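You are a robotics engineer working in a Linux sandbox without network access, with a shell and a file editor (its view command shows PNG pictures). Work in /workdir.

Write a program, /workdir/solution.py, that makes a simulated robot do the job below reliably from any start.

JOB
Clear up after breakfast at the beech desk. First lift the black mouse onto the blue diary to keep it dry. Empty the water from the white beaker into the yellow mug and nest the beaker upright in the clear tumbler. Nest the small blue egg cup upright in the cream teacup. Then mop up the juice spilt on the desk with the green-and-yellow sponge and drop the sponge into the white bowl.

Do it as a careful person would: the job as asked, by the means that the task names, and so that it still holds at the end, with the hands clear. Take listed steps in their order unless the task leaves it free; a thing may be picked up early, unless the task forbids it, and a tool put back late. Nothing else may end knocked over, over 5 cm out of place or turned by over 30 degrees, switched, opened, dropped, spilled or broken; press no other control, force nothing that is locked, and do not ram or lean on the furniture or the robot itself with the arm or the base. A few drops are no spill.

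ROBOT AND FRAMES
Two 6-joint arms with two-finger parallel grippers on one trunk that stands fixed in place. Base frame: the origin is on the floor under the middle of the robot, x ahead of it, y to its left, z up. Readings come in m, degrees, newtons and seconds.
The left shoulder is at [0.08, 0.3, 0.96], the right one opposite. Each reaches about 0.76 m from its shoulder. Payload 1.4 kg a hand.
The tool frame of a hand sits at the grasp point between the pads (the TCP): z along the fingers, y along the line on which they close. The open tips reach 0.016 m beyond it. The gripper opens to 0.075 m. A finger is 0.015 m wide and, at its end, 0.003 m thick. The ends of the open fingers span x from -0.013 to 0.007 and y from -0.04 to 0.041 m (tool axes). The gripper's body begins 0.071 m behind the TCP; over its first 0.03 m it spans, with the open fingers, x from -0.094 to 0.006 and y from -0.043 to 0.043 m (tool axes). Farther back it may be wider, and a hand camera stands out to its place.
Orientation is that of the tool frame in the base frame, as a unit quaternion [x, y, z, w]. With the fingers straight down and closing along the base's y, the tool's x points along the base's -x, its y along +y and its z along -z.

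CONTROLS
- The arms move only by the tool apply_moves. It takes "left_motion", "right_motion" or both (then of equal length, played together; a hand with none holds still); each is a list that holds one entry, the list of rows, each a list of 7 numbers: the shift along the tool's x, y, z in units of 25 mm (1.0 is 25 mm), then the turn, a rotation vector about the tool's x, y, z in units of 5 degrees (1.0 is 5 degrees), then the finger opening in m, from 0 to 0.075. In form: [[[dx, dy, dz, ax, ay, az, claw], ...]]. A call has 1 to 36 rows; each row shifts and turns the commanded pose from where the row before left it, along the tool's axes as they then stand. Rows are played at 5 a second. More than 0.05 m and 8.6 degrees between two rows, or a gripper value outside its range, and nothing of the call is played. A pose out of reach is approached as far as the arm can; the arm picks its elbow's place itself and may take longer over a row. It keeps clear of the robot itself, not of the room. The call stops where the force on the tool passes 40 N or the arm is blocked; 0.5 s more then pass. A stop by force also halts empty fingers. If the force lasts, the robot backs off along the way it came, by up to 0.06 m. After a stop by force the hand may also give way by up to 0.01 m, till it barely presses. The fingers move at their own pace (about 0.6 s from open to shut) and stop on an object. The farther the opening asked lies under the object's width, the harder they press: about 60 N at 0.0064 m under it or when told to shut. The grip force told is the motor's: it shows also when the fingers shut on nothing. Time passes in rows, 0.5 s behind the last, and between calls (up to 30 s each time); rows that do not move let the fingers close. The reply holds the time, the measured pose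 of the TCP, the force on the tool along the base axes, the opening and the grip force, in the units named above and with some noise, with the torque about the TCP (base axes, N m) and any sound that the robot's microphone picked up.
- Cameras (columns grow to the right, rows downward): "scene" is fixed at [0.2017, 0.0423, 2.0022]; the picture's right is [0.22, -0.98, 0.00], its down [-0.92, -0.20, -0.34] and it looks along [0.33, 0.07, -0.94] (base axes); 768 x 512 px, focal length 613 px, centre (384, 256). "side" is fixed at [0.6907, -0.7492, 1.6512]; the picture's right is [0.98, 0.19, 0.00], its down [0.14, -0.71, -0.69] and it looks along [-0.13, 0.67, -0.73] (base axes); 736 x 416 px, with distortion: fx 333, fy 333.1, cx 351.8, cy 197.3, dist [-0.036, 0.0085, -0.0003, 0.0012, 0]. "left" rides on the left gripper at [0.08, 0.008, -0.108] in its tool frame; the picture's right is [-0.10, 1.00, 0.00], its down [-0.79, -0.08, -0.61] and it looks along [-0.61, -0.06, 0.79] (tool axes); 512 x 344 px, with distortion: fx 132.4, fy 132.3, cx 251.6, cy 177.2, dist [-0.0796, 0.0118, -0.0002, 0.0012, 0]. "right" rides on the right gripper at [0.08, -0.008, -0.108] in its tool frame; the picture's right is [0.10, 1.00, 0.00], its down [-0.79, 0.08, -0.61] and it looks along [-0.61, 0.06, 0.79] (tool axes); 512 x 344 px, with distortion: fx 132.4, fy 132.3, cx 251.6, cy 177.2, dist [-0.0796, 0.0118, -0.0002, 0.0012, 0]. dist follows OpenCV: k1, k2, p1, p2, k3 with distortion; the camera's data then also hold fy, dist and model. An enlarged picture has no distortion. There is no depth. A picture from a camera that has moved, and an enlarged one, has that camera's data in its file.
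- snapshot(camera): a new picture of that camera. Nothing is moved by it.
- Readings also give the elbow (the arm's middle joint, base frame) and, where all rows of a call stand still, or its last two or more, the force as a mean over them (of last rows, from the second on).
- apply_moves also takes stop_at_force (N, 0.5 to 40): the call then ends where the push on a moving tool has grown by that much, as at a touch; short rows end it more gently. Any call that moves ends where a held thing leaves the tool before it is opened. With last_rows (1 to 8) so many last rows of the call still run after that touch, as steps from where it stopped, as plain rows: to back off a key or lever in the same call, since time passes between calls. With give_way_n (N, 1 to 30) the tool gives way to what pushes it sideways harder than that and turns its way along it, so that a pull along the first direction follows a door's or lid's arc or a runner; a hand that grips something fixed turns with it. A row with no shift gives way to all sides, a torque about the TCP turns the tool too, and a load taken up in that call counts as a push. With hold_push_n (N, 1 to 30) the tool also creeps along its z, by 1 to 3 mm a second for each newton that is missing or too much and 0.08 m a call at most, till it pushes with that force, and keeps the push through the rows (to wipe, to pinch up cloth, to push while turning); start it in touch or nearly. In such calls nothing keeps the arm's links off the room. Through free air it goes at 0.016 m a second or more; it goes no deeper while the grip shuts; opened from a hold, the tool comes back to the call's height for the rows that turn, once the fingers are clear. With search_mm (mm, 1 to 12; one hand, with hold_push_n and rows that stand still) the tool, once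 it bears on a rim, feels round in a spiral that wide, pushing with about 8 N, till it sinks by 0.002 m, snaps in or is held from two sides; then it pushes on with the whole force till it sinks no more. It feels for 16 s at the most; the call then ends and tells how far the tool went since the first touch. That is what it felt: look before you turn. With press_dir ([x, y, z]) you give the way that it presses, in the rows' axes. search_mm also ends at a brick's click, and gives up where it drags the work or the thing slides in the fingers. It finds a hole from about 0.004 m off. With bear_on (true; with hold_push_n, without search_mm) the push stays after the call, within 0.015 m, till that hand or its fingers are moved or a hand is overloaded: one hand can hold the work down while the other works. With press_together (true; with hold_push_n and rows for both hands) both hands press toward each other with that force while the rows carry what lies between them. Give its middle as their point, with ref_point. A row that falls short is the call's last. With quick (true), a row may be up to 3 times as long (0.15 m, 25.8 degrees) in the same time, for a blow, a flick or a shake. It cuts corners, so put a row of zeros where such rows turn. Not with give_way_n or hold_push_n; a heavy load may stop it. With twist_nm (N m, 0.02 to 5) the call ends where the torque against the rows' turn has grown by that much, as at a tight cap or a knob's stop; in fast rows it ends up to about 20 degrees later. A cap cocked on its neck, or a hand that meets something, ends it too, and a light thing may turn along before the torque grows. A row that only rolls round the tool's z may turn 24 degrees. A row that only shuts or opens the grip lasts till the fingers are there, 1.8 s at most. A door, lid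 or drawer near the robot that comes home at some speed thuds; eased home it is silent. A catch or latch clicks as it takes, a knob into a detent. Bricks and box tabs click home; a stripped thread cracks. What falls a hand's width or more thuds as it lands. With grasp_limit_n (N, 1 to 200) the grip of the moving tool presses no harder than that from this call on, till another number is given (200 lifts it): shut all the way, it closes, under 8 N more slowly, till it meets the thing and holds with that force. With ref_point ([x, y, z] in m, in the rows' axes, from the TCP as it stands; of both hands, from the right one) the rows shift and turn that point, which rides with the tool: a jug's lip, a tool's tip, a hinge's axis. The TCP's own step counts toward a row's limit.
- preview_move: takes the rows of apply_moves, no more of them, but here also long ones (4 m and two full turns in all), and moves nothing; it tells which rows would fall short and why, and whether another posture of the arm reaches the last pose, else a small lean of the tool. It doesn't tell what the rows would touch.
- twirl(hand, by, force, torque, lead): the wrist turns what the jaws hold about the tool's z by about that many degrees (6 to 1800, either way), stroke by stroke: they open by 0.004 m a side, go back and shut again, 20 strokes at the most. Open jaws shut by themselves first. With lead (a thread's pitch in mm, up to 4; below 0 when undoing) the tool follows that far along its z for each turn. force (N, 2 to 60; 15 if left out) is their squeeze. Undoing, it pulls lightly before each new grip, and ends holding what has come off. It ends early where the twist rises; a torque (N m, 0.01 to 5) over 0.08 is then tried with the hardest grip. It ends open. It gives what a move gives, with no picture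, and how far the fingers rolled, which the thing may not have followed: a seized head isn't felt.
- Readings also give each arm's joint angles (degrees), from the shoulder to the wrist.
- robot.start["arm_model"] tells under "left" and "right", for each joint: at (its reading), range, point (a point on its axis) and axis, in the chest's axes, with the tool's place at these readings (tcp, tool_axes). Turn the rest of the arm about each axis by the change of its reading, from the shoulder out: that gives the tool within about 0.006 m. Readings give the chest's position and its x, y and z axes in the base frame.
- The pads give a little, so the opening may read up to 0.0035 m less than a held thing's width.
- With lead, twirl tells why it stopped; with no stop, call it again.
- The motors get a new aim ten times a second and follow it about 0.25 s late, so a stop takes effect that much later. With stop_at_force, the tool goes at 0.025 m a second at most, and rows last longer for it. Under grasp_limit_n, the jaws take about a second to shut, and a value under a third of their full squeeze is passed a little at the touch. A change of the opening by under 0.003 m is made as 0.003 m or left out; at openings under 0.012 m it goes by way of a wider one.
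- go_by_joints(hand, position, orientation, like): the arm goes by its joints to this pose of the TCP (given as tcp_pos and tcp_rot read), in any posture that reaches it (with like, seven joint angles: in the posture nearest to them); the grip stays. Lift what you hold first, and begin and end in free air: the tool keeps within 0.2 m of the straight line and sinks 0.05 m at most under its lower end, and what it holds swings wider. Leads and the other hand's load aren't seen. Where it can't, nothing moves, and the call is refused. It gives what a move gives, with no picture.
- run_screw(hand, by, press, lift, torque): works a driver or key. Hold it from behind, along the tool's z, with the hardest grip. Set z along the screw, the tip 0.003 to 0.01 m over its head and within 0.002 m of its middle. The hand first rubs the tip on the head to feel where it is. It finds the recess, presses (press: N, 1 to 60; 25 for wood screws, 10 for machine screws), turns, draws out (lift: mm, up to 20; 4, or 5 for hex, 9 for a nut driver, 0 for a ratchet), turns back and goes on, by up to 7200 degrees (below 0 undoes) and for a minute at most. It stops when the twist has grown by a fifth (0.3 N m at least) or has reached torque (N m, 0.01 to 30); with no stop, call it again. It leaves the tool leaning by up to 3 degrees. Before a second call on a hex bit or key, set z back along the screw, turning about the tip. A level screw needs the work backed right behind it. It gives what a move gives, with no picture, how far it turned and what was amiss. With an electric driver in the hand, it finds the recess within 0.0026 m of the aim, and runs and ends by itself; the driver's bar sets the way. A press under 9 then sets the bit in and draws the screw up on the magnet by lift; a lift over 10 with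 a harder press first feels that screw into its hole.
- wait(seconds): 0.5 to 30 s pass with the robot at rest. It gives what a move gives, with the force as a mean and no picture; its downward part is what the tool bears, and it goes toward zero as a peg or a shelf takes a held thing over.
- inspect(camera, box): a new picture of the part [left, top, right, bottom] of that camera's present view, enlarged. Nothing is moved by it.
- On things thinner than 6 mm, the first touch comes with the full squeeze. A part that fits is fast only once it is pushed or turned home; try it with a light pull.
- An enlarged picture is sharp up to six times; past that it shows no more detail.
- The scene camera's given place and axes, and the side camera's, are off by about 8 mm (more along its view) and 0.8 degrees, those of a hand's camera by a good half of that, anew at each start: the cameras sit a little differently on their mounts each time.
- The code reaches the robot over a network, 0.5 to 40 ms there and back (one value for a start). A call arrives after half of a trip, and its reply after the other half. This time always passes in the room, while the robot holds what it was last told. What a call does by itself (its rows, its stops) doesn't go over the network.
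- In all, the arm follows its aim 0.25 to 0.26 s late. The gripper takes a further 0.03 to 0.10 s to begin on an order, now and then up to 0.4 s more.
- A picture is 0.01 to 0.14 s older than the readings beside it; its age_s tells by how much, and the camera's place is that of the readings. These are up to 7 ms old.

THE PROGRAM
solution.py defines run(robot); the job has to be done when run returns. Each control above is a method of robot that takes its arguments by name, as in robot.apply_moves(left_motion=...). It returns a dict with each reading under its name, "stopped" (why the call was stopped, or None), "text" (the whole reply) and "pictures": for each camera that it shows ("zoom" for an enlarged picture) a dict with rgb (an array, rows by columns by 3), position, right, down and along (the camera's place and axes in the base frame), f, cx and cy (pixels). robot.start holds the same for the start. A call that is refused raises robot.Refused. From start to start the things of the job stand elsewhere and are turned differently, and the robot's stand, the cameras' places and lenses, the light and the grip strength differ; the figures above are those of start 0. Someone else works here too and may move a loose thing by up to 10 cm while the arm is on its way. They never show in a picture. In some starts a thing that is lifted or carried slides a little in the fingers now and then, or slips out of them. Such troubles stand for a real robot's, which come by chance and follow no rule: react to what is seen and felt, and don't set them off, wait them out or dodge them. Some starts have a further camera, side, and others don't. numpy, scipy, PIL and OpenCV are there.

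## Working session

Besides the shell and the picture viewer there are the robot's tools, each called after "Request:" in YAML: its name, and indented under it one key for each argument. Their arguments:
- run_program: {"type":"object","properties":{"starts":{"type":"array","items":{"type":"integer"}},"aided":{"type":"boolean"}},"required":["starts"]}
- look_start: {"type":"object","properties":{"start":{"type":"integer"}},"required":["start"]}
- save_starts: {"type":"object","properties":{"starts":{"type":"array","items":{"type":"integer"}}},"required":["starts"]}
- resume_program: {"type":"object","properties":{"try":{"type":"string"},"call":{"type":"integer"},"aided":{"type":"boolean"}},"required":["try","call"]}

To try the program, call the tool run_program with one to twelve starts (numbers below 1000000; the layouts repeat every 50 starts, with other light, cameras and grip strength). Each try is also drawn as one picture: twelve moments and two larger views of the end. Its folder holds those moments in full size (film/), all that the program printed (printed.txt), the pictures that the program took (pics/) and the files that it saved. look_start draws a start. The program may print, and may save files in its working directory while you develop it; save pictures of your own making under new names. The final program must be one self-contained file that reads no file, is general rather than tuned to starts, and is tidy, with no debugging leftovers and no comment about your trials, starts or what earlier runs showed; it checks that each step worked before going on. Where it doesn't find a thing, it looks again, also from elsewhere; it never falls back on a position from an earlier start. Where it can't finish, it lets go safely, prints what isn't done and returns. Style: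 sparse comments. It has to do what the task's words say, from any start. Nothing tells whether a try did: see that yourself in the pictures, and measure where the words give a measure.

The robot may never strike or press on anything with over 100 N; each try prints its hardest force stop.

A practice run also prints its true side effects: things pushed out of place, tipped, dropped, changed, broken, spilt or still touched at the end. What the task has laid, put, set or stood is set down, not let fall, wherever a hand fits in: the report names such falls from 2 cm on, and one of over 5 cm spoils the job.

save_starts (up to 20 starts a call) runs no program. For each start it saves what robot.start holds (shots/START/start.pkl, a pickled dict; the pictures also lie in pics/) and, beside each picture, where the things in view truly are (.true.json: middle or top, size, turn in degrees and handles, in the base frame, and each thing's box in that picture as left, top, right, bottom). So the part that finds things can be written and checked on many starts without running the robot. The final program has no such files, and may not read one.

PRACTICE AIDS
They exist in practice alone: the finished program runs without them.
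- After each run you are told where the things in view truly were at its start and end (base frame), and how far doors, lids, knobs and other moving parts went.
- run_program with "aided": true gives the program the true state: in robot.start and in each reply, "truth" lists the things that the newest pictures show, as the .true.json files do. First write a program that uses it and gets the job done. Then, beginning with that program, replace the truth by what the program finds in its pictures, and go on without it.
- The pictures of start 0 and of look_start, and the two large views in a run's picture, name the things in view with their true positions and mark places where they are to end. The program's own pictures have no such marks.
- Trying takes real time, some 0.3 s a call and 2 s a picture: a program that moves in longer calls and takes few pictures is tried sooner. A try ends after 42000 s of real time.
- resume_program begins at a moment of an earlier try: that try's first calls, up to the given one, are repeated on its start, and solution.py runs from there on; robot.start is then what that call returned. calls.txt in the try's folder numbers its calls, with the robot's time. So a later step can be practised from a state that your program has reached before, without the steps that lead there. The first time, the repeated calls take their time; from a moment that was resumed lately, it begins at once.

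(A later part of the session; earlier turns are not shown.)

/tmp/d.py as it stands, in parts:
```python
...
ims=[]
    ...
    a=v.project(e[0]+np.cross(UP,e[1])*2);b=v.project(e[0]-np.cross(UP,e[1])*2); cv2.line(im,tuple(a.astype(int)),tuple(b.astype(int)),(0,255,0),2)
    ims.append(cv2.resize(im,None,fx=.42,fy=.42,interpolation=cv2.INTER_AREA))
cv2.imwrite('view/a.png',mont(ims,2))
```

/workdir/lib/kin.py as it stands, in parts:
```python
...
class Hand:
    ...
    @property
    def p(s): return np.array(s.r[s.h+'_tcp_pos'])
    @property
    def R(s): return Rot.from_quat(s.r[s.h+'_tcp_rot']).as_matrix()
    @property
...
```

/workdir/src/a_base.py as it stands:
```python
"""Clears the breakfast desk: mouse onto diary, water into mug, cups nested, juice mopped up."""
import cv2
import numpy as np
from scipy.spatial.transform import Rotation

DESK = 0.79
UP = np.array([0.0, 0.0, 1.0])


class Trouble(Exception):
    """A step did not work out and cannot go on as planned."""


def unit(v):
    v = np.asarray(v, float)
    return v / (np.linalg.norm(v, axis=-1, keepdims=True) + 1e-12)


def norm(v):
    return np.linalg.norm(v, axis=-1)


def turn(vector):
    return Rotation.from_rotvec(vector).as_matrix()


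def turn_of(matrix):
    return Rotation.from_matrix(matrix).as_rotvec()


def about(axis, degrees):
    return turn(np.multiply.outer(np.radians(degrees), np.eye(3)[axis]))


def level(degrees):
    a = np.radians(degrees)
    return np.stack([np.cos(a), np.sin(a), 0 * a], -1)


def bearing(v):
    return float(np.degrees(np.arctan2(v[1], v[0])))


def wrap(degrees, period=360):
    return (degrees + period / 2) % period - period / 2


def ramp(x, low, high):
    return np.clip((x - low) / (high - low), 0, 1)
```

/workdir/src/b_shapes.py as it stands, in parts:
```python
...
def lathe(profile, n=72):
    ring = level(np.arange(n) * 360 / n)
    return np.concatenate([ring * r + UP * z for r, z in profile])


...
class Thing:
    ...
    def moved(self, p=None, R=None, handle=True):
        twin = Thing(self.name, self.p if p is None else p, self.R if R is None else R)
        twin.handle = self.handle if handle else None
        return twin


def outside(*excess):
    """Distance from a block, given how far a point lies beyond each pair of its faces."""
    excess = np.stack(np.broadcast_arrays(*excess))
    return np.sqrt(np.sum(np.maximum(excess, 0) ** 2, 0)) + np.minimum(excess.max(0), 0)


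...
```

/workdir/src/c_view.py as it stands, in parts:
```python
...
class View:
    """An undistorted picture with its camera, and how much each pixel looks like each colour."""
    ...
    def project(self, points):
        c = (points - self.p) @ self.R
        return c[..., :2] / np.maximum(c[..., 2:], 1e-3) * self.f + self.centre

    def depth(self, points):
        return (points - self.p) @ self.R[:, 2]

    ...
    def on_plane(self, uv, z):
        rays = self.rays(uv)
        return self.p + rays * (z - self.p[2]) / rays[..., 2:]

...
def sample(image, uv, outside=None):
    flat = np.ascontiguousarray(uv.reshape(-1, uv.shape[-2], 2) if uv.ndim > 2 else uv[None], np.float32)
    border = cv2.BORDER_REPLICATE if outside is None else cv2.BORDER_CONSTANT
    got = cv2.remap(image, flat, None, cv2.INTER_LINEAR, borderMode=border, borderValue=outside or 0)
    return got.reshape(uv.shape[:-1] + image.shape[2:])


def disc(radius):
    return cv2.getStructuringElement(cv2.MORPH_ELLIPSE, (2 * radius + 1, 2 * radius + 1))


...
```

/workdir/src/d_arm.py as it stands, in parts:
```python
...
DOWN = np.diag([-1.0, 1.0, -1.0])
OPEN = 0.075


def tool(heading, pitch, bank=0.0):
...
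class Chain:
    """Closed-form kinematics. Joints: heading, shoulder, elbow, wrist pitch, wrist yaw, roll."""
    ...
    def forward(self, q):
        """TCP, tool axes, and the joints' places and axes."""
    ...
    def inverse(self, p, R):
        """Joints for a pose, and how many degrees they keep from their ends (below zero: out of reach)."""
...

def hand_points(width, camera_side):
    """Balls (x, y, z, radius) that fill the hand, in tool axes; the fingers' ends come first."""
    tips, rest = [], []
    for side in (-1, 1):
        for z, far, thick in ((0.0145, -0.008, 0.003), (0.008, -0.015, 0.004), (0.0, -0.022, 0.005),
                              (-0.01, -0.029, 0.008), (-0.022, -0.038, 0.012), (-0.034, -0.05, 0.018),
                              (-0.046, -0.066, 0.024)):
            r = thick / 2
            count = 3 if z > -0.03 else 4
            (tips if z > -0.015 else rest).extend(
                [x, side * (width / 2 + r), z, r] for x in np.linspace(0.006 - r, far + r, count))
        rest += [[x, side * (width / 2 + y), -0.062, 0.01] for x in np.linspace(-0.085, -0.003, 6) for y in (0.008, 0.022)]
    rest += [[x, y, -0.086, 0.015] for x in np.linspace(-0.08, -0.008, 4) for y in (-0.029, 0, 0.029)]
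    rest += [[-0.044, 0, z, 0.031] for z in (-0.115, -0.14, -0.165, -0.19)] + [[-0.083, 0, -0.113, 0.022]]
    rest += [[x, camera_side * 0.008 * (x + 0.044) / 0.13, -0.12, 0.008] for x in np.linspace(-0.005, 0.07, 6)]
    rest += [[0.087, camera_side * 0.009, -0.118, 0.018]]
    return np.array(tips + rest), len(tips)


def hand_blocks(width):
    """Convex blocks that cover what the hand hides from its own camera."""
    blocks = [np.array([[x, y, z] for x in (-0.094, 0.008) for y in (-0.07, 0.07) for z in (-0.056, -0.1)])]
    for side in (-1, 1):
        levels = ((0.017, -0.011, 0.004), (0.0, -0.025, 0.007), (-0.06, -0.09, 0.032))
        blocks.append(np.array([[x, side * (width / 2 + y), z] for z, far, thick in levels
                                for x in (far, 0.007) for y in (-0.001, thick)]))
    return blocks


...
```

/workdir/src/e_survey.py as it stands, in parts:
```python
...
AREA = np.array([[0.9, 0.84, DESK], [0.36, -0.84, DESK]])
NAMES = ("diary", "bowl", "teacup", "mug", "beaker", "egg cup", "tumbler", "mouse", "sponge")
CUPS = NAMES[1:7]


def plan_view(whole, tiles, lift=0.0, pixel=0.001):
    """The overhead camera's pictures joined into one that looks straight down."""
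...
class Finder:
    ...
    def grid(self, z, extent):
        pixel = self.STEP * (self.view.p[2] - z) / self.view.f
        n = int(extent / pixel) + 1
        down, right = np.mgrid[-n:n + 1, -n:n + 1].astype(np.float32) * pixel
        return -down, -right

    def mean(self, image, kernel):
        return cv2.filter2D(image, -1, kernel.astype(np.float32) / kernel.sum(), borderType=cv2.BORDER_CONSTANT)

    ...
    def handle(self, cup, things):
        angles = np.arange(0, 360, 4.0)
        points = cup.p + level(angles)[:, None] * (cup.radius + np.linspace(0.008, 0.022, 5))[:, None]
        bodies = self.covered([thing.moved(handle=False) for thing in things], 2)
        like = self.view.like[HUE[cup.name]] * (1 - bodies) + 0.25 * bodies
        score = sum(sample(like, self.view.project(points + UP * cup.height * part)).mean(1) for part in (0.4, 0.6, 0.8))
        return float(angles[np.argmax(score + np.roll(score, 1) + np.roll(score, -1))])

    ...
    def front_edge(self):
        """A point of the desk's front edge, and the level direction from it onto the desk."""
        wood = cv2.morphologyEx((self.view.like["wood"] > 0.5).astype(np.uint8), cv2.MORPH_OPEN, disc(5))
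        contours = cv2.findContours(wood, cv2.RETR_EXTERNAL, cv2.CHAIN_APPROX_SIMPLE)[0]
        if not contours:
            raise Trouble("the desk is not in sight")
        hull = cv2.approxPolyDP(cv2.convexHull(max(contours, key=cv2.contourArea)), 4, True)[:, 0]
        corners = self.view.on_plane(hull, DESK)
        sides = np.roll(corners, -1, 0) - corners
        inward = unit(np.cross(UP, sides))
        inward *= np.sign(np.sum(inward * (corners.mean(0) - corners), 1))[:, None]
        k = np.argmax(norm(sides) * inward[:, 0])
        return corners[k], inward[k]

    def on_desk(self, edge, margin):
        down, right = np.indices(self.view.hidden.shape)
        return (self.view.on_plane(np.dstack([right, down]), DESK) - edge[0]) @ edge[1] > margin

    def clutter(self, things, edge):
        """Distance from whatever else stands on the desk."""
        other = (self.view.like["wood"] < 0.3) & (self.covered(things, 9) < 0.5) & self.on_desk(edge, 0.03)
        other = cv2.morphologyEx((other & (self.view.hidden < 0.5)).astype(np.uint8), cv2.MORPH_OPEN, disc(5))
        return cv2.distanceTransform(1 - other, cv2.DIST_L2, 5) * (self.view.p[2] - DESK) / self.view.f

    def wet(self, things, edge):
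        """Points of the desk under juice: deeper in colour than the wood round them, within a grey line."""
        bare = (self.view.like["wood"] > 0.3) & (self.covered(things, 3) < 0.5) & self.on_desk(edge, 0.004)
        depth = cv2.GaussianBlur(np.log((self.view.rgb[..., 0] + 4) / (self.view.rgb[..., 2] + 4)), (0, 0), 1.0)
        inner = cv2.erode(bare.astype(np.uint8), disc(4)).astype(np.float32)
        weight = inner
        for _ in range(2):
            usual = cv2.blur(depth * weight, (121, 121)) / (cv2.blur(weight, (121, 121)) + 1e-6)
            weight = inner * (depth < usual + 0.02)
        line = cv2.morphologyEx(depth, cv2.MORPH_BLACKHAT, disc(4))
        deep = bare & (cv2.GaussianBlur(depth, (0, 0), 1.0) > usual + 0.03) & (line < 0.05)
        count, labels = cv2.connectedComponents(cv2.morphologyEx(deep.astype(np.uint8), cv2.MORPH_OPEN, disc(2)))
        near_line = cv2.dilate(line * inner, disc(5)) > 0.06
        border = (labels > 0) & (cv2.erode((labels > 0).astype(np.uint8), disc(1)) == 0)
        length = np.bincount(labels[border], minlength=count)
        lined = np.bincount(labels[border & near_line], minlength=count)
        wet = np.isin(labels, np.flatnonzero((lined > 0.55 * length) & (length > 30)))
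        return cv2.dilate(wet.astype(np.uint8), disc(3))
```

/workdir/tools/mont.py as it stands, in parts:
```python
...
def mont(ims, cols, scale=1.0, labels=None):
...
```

View /workdir/view/a.png

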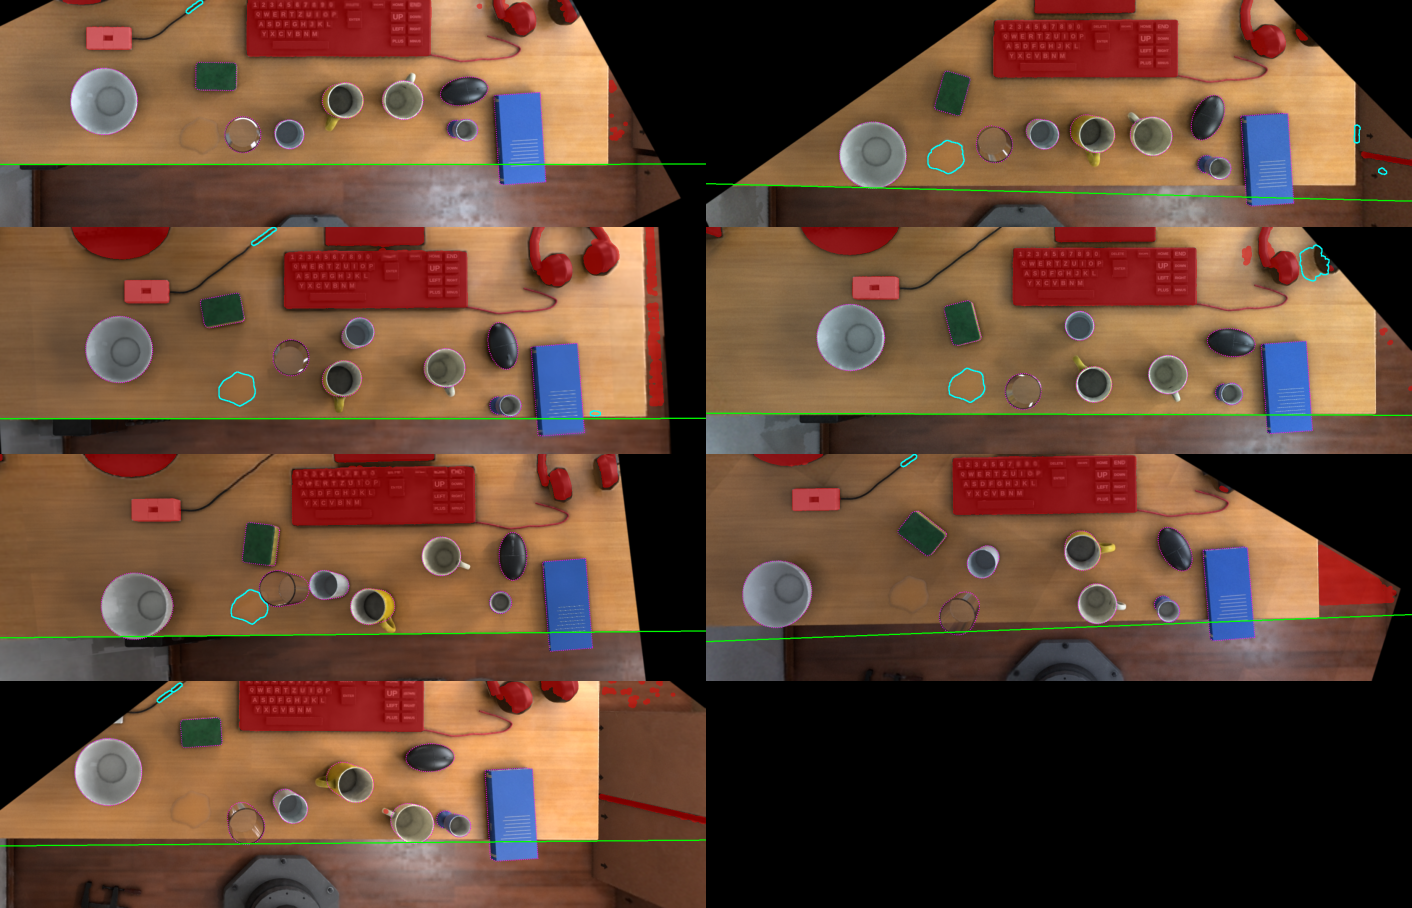

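```bash
cd /workdir; python3 - <<'EOF'
s=open('src/e_survey.py').read()
a=s.index('        wood = cv2.morphologyEx((self.view.like["wood"] > 0.5)'); b=s.index('    def on_desk')
s=s[:a]+'''        x, heading = (grid.ravel() for grid in np.meshgrid(np.arange(AREA[1, 0], 0.62, 0.001), np.arange(-10, 10, 0.25)))
        middle, inward = np.c_[x, 0 * x, DESK + 0 * x], level(heading)
        points = middle[:, None] + np.cross(UP, inward)[:, None] * np.linspace(-0.55, 0.6, 24)[:, None]
        step = self.view.like["wood"] * np.log(self.view.rgb[..., 1] + 20)
        inside, beyond = (sample(step, self.view.project(points + inward[:, None] * d)) for d in (0.002, -0.002))
        k = np.argmax((inside - beyond).mean(1))
        return middle[k], inward[k]

'''+s[b:]
s=s.replace('''        return float(angles[np.argmax(score + np.roll(score, 1) + np.roll(score, -1))])''','''        beside = np.maximum(np.roll(score, 6), np.roll(score, -6))
        return float(angles[np.argmax(score + np.roll(score, 1) + np.roll(score, -1) - 2 * beside)])''')
s=s.replace("        count, labels = cv2.conn","        self.dbg=depth-usual,line,deep\n        count, labels = cv2.conn")
open('src/e_survey.py','w').write(s)
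s=open('/tmp/d.py').read()
s=s.replace("    ims.append(cv2.resize(im,None,fx=.42,fy=.42,interpolation=cv2.INTER_AREA))\ncv2.imwrite('view/a.png',mont(ims,2))","""    d,l,dp=F.dbg; g=lambda a:np.clip(a,0,255).astype(np.uint8)[...,None].repeat(3,2)
    ims.append(np.concatenate([x[240:460,420:640] for x in (im,g(128+600*d),g(l*1500),g(dp*255))]))
cv2.imwrite('view/a.png',np.concatenate(ims,1))""")
open('/tmp/d3.py','w').write(s)
EOF
python3 /tmp/d3.py | cut -c1-20,95-135
```

```text
1 2.4 0.2 9 lift 0.0.1 0.9] [-2, 1, 0.2, 0.4, -0.3] [1.   0.8
3 2.2 0.2 9 lift 0.03 0.2] [-4, -2, -0.4, -0.2, -0.2] [1.   1
6 2.3 0.2 9 lift -0..2 0.6] [0, 2, 0.3, -0.1, 0.5] [0.83 0.85
9 2.1 0.2 9 lift 0.0.1 0.4] [2, 0, 0.5, 0.1, -0.0] [0.94 1.  
12 2.1 0.2 9 lift -00.1 0.2] [-2, -1, 0.7, 1.3, 0.4] [1.   1.
17 2.2 0.2 9 lift -0 0.4 0.4] [2, 0, 0.7, 0.6, 0.7] [0.94 1. 
23 2.2 0.2 9 lift 0..2 0.2] [5, 2, -0.5, 0.1, -0.5] [1.   1. 
```

View /workdir/view/a.png

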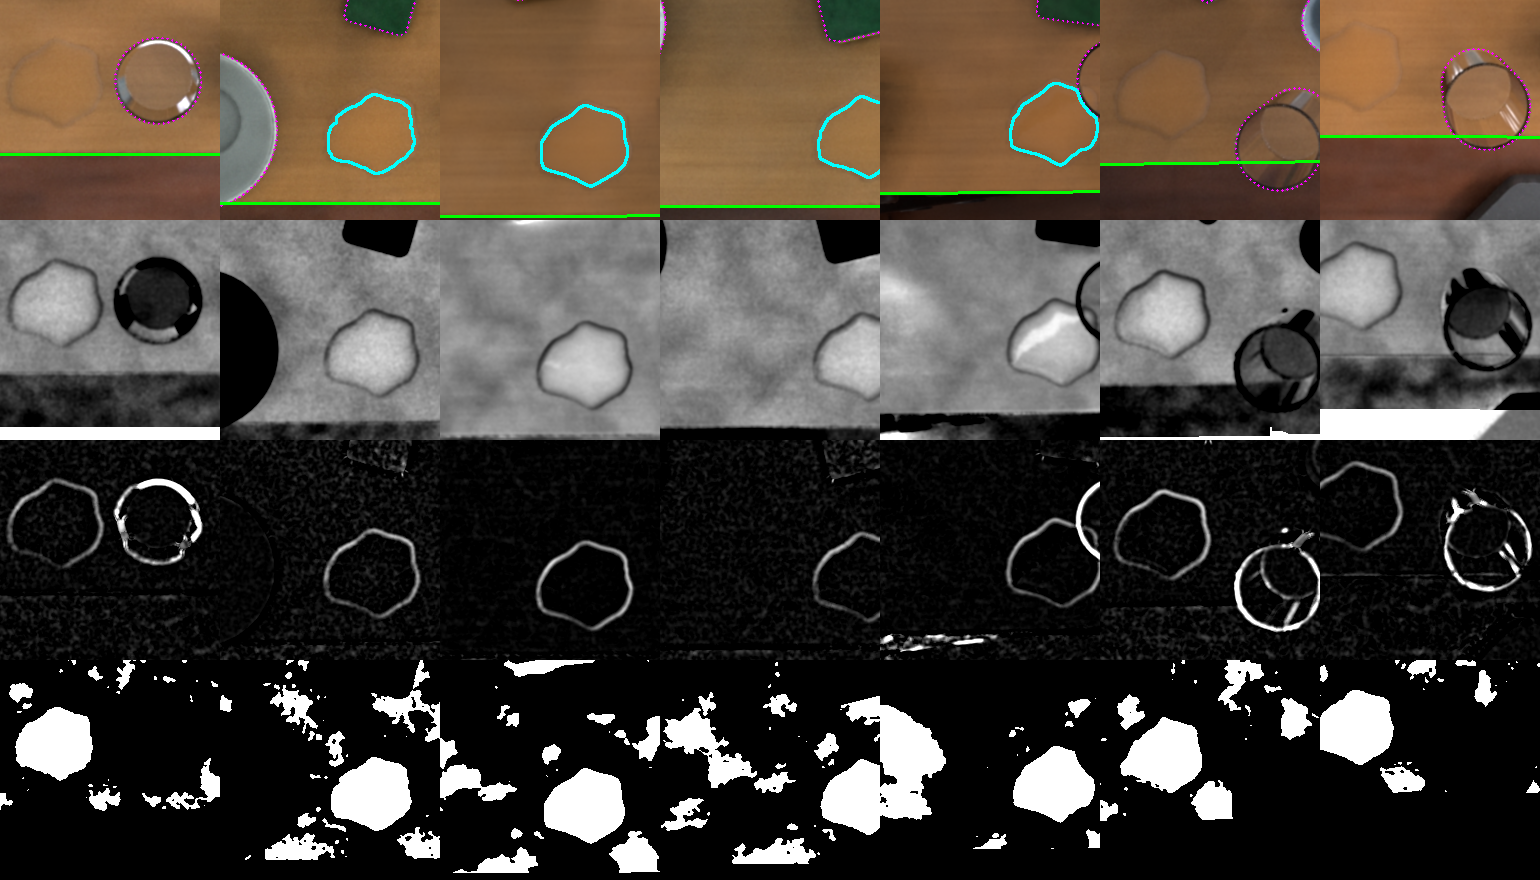

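```bash
cd /workdir; python3 - <<'EOF'
s=open('src/e_survey.py').read()
s=s.replace("        self.dbg=depth-usual,line,deep\n","")
s=s.replace("near_line = cv2.dilate(line * inner, disc(5)) > 0.06","near_line = cv2.dilate(line * inner, disc(8)) > 0.05")
s=s.replace('''        wet = np.isin(labels, np.flatnonzero((lined > 0.55 * length) & (length > 30)))
        return cv2.dilate(wet.astype(np.uint8), disc(3))
''','''        patches = []
        for k in np.flatnonzero((lined > 0.5 * length) & (length > 25)):
            down, right = np.nonzero(cv2.dilate((labels == k).astype(np.uint8), disc(6))[::3, ::3])
            patches.append(self.view.on_plane(3 * np.c_[right, down], DESK))
        return patches
''')
s+='''

class Scene:
    """What stands where."""

    def __init__(self):
        self.things = {}
        self.hosts = {}
        self.view = self.edge = self.clutter = None

    def clutter_gap(self, points):
        flat = points.reshape(-1, 3) * [1, 1, 0] + UP * DESK
        right, down = np.clip(np.round(self.view.project(flat)), 0, self.view.size - 1).astype(int).T
        return outside(self.clutter[down, right].reshape(points.shape[:-1]) - 0.001, points[..., 2] - DESK - CLUTTER_HEIGHT)

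    def gaps(self, points, skip=(), hollow=()):
        """How far the points are from everything but the desk top."""
        least = np.minimum(self.clutter_gap(points), FAR - points[..., 0])
        for name, thing in self.things.items():
            if name not in skip:
                near = norm(points - thing.p) < thing.radius + thing.height + 0.06
                if near.any():
                    least[near] = np.minimum(least[near], gap(thing, points[near], name in hollow))
        return least

    def desk_gaps(self, points):
        return outside(points[..., 2] - DESK, (self.edge[0] - points) @ self.edge[1])
'''
s=s.replace('CUPS = NAMES[1:7]\n','CUPS = NAMES[1:7]\nCLUTTER_HEIGHT = 0.04\nFAR = 0.85\n')
open('src/e_survey.py','w').write(s)
EOF
cat > src/f_hand.py <<'EOF'


# ---------------------------------------------------------------- moving a hand

PLAY = np.array([0.25, 0.8, 0.9, 0.8, 0.3, 0.4]) * 0.7
WIDE_BOX, FINGER_BOX = [60, 0, 450, 262], [165, 130, 345, 250]


class Offsets:
    """Kalman filter of how far the hands truly lie from their readings, in the overhead picture's frame.

    The state holds that frame's own shift, turn and stretch, and for each arm the joints' offsets,
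    their sag, the tool's offset and a rest that holds only near the last look.
    """

    FRAME = [0.015, 0.015, 0.001, 0.012, 0.003, 0.003, 0.002]
    JOINTS = [0.5, 1.4, 1.6, 2.0, 1.2, 1.4]
    SAG = [1.5, 1.5, 0.4]
    TOOL = [0.0015] * 3 + [0.006] * 3
    REST = [0.002] * 3 + [0.01] * 3

    def __init__(self):
        spreads = np.array(self.FRAME + 2 * (self.JOINTS + self.SAG + self.TOOL + self.REST))
        self.mean, self.cov = 0 * spreads, np.diag(spreads ** 2)
        self.last = {}

    def block(self, hand):
        first = 7 if hand.name == "left" else 28
        return np.r_[:7, first:first + 21]

    def features(self, hand, q):
        p, R, places, axes = hand.chain.forward(q)
        joints = np.radians(np.concatenate([np.cross(axes, p[..., None, :] - places), axes], -1)).swapaxes(-1, -2)
        H = np.zeros(joints.shape[:-1] + (28,))
        x, y = p[..., 0] - 0.6, p[..., 1]
        H[..., :3, :3] = np.eye(3)
        H[..., 0, 3], H[..., 1, 3], H[..., 5, 3] = -y, x, 1
        H[..., 0, 4], H[..., 1, 5], H[..., 0, 6], H[..., 1, 6] = x, y, y, x
        H[..., 7:13] = joints
        load = np.stack([norm((places[..., 4, :] - hand.chain.base)[..., :2]) - 0.45] * 2 + [norm(R[..., :2, 2]) - 0.6], -1)
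        H[..., 13:16] = joints[..., 1:4] * load[..., None, :]
        H[..., :3, 16:19] = H[..., 3:, 19:22] = R
        H[..., 22:] = np.eye(6)
        return H

    def at(self, hand, q):
        return self.features(hand, q) @ self.mean[self.block(hand)]

    def fade(self, hand, q):
        """Forgets the rest as the arm goes elsewhere. Returns the covariance of the offset there."""
        block = self.block(hand)
        keep, rest = 0.8 * np.exp(-norm(q - self.last.get(hand.name, q)) / 25), block[-6:]
        self.last[hand.name] = q
        self.mean[rest] *= keep
        self.cov[rest] *= keep
        self.cov[:, rest] *= keep
        self.cov[rest, rest] += (1 - keep ** 2) * np.square(self.REST)
        H = self.features(hand, q)
        return H @ self.cov[np.ix_(block, block)] @ H.T

    def learn(self, hand, q, change, left):
        block, H = self.block(hand), self.features(hand, q)
        before = H @ self.cov[np.ix_(block, block)] @ H.T
        gain = self.cov[:, block] @ H.T @ np.linalg.inv(before)
        self.mean += gain @ change
        self.cov += gain @ (left - before) @ gain.T


def between(a, b, t):
    """Poses on the straight way from a to b."""
    t = np.asarray(t)[..., None]
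    return a[0] + t * (b[0] - a[0]), a[1] @ turn(t * turn_of(a[1].T @ b[1]))


def way_length(a, b):
    """Length of the way between two poses, a turn counted by the arc of the hand's edge."""
    return float(max(norm(b[0] - a[0]), 0.3 * norm(turn_of(a[1].T @ b[1]))))


def surface_points(name):
    if name in PROFILES:
        profile = [point for part in PROFILES[name] for point in part]
        radii, heights = np.array(sorted(profile, key=lambda point: point[1])).T
        z = np.linspace(0, heights.max(), 7)
        return lathe(zip(np.interp(z, heights, radii), z), 12)
    piece = PIECES[name][0]
    return piece[np.linspace(0, len(piece) - 1, 67).astype(int)]


class Hand:
    """One arm. Its poses are true ones, as far as the looks have shown, not the motors' readings."""

    def __init__(self, robot, name, offsets):
        self.robot, self.name, self.offsets = robot, name, offsets
        self.side = 1 if name == "left" else -1
        self.chain = Chain(robot.start, name)
        self.reading = robot.start
        self.opening = min(self.width, OPEN)
        self.lag = np.zeros(6)
        self.mount = None
        self.held = None

    @property
    def width(self):
        return float(self.reading[self.name + "_width"])

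    @property
    def read(self):
        return np.array(self.reading[self.name + "_tcp_pos"]), Rotation.from_quat(self.reading[self.name + "_tcp_rot"]).as_matrix()

    @property
    def q(self):
        return self.chain.inverse(*self.read)[0]

    @property
    def pose(self):
        (p, R), offset = self.read, self.offsets.at(self, self.q)
        return p + offset[:3], turn(offset[3:]) @ R

    def carried(self, pose=None):
        p, R = pose or self.pose
        return self.held.moved(p + R @ self.held.p, R @ self.held.R)

    def outward(self, p):
        return bearing(p - self.chain.base)

    def joints(self, p, R):
        """Joints that bring the hand to true poses, and the degrees they have to spare."""
        shape = np.broadcast_shapes(p.shape[:-1], R.shape[:-2])
        p, R = np.broadcast_to(p, shape + (3,)).reshape(-1, 3), np.broadcast_to(R, shape + (3, 3)).reshape(-1, 3, 3).copy()
        q, spare = self.chain.inverse(p, R)
        near = spare > -12
        for _ in range(2 if near.any() else 0):
            offset = self.offsets.at(self, q[near])
            q[near], spare[near] = self.chain.inverse(p[near] - offset[:, :3], turn(-offset[:, 3:]) @ R[near])
        return q.reshape(shape + (6,)), spare.reshape(shape)

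    def room(self, scene, p, R, width, held=None, touch=(), hollow=()):
        """For each pose, how far the fingers, the rest of the hand and its load keep from everything.

        The fingers may touch what is named in touch.
        """
        balls, fingers = hand_points(width, self.side)
        points = p[:, None] + balls[:, :3] @ R.swapaxes(1, 2)
        ends = np.minimum(scene.gaps(points[:, :fingers], touch, hollow), 2 * scene.desk_gaps(points[:, :fingers]))
        body = np.minimum(scene.gaps(points[:, fingers:], (), hollow), scene.desk_gaps(points[:, fingers:]))
        rooms = [(ends - balls[:fingers, 3]).min(1), (body - balls[fingers:, 3]).min(1), np.ones(len(p))]
        if held:
            load = p[:, None] + (surface_points(held.name) @ held.R.T + held.p) @ R.swapaxes(1, 2)
            rooms[2] = np.minimum(scene.gaps(load, touch, hollow), scene.desk_gaps(load)).min(1)
        return np.array(rooms)

    def strain(self, scene, p, R, width, held=None, touch=(), hollow=(), wanted=(0.012, 0.025, 0.012)):
        """The cost of poses: it grows as room or reach gets scarce, and is huge where there is none."""
        shape = np.broadcast_shapes(p.shape[:-1], R.shape[:-2])
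        p, R = np.broadcast_to(p, shape + (3,)).reshape(-1, 3), np.broadcast_to(R, shape + (3, 3)).reshape(-1, 3, 3)
        spare = self.joints(p, R)[1]
        cost = np.where(spare < 0, NO * (1 - spare), 4 * ramp(spare, 7, 0) ** 2)
        ok = spare >= 0
        if ok.any():
            rooms = self.room(scene, p[ok], R[ok], width, held, touch, hollow)
            lack = np.maximum(1 - rooms / np.array(wanted)[:, None], 0)
            cost[ok] += np.sum(np.where(lack > 1, NO * lack, 8 * lack ** 3), 0)
        return cost.reshape(shape)

    def play(self, rows, **options):
        for first in range(0, len(rows), 36):
            self.reading = self.robot.apply_moves(**{self.name + "_motion": [rows[first:first + 36]]}, **options)
            if self.reading["stopped"]:
                self.lag[:] = 0
                raise Trouble("the %s hand was stopped: %s" % (self.name, self.reading["stopped"]))

    def rows_through(self, joints):
        """Rows through these joint readings, with the joints' play taken up ahead."""
        before, lag, aims = self.q, self.lag, [self.q + self.lag]
        for q in joints:
            lag = np.clip(lag + 8 * (q - before), -PLAY, PLAY)
            aims.append(q + lag)
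            before = q
        places, axes = self.chain.forward(np.array(aims))[:2]
        rows = []
        for a, b in zip(zip(places, axes), zip(places[1:], axes[1:])):
            rotation = turn_of(a[1].T @ b[1])
            count = int(max(norm(b[0] - a[0]) / 0.049, np.degrees(norm(rotation)) / 8.5)) + 1
            for R in between(a, b, np.arange(count) / count)[1]:
                rows.append([*((b[0] - a[0]) @ R / 0.025 / count), *(np.degrees(rotation) / 5 / count), self.opening])
        return np.array(rows).tolist(), aims[-1]

    def way(self, poses, speed):
        """Joint readings, one for each row, along the poses; it starts and ends gently."""
        poses = [self.pose, *poses]
        along = np.cumsum([0] + [way_length(a, b) + 1e-6 for a, b in zip(poses, poses[1:])])
        cruise, ease = along[-1] / speed / 0.2, min(3, along[-1] / speed / 0.2)
        count = int(np.ceil(cruise + ease))
        pace = np.minimum(np.minimum(np.arange(1, count + 1), np.arange(count, 0, -1)), ease + 1)
        at = np.cumsum(pace) / pace.sum() * along[-1]
        legs = np.clip(np.searchsorted(along, at) - 1, 0, len(poses) - 2)
        steps = [between(poses[k], poses[k + 1], (s - along[k]) / (along[k + 1] - along[k])) for k, s in zip(legs, at)]
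        q = self.joints(np.array([s[0] for s in steps]), np.array([s[1] for s in steps]))[0]
        return np.clip(q, self.chain.low, self.chain.high)

    def move(self, *poses, speed=0.15, **options):
        rows, aim = self.rows_through(self.way(poses, speed))
        self.play(rows, **options)
        self.lag = np.clip(aim - self.q, -PLAY, PLAY)

    def settle(self, pose, within=0.002, speed=0.08):
        """Goes to a pose and corrects what the soft joints leave. Returns the distance left."""
        for _ in range(4):
            p, R = self.pose
            if norm(pose[0] - p) < within and norm(turn_of(R.T @ pose[1])) < 0.02:
                break
            self.move(pose, speed=speed)
        return norm(pose[0] - self.pose[0])

    def rise(self, height, speed=0.1):
        p, R = self.pose
        self.move((p + UP * height, R), speed=speed)

    def grip(self, opening, rows=1, **options):
        self.opening = float(np.clip(opening, 0, OPEN))
        self.play([[0.0] * 6 + [self.opening]] * rows, **options)

    def route(self, scene, start, goal, width, held=None, margin=0.02):
        """The cheapest of several ways over the things between two poses, and its cost."""
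        best = None
        for height in (0, *(DESK + np.arange(0.08, 0.27, 0.02))):
            for back in (0, 0.04, 0.09):
                if 0 < height < min(start[0][2], goal[0][2]):
                    continue
                corners = [(p + UP * max(height - p[2], 0) - back * level(self.outward(p)), R) for p, R in (start, goal)]
                poses = [start, *corners, goal]
                lengths = [way_length(a, b) for a, b in zip(poses, poses[1:])]
                cost = 8 * sum(lengths)
                if best and cost > best[1]:
                    continue
                legs = [between(a, b, (np.arange(n) + 0.5) / n) for a, b, n in
                        zip(poses, poses[1:], (int(length / 0.02) + 1 for length in lengths)) if way_length(a, b) > 1e-4]
                if legs:
                    p, R = (np.concatenate(part) for part in zip(*legs))
                    cost += 0.4 * self.strain(scene, p, R, width, held, wanted=(margin, margin + 0.01, margin)).sum()
                if not best or cost < best[1]:
                    best = poses[1:], cost
        return best

    def travel(self, scene, goal, speed=0.2, margin=0.02):
        poses, cost = self.route(scene, self.pose, goal, self.width, self.held, margin)
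        if cost > NO:
            raise Trouble("no free way for the %s hand" % self.name)
        self.move(*poses, speed=speed)
EOF
python3 - <<'EOF'
s=open('/workdir/src/d_arm.py').read()
a=s.index('def hand_points'); b=s.index('def hand_blocks')
s=s[:a]+'''@functools.lru_cache(64)
def hand_points(width, camera_side):
    """Balls (x, y, z, radius) that fill the hand, in tool axes, and how many of them are the fingers'."""
    fingers, rest = [], []
    for side in (-1, 1):
        for z, far, thick in ((0.0145, -0.008, 0.003), (0.008, -0.015, 0.004), (0.0, -0.022, 0.005),
                              (-0.01, -0.029, 0.008), (-0.022, -0.038, 0.012), (-0.034, -0.05, 0.018),
                              (-0.046, -0.066, 0.024)):
            r = thick / 2
            fingers += [[x, side * (width / 2 + r), z, r] for x in np.linspace(0.006 - r, far + r, 3 if z > -0.03 else 4)]
        rest += [[x, side * (width / 2 + y), -0.062, 0.01] for x in np.linspace(-0.085, -0.003, 6) for y in (0.008, 0.022)]
    rest += [[x, y, -0.086, 0.015] for x in np.linspace(-0.08, -0.008, 4) for y in (-0.029, 0, 0.029)]
    rest += [[-0.044, 0, z, 0.031] for z in (-0.115, -0.14)] + [[-0.044, 0, -0.175, 0.042], [-0.083, 0, -0.113, 0.022]]
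    rest += [[x, camera_side * 0.008 * (x + 0.044) / 0.13, -0.12, 0.008] for x in np.linspace(-0.005, 0.07, 6)]
    rest += [[0.087, camera_side * 0.009, -0.118, 0.018]]
    return np.array(fingers + rest), len(fingers)


'''+s[b:]
s=s.replace('OPEN = 0.075\n','OPEN = 0.075\nNO = 1000.0\n')
open('/workdir/src/d_arm.py','w').write(s)
s=open('/workdir/src/a_base.py').read()
s=s.replace('import cv2\n','import functools\n\nimport cv2\n')
open('/workdir/src/a_base.py','w').write(s)
EOF
cat > /tmp/h.py <<'EOF'
import sys; sys.path.insert(0,'lib'); from dev import *
log=pickle.load(open('runs/005_start0/log.pkl','rb'))+pickle.load(open('runs/005_start4/log.pkl','rb'))
ims=[]
for e in log:
    if e.get('cam') in('side','scene'):
        h=e['hand']; r=e['r']; p=np.array(r[h+'_tcp_pos']); R=Rotation.from_quat(r[h+'_tcp_rot']).as_matrix()
        v=View(e['pic']); im=np.clip(v.rgb*1.6,0,255).astype(np.uint8)[...,::-1].copy()
        B,n=hand_points(float(r[h+'_width']),1 if h=='left' else -1); X=p+B[:,:3]@R.T
        for u,rad in zip(v.project(X),B[:,3]*v.f/v.depth(X)): cv2.circle(im,tuple(u.astype(int)),int(rad),(0,255,0),1)
        ims.append(cv2.resize(im,(510,320))); print(e['tag'],e['cam'],end='; ')
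cv2.imwrite('view/a.png',mont(ims[:9],3))
EOF
python3 /tmp/h.py
```

```text
side_r1 side; scene_r1 scene; side_r2 side; scene_r2 scene; side_r3 side; scene_r3 scene; side_r4 side; scene_r4 scene; side_r1 side; scene_r1 scene; side_r2 side; scene_r2 scene; side_r3 side; scene_r3 scene; side_r4 side; scene_r4 scene; 
```

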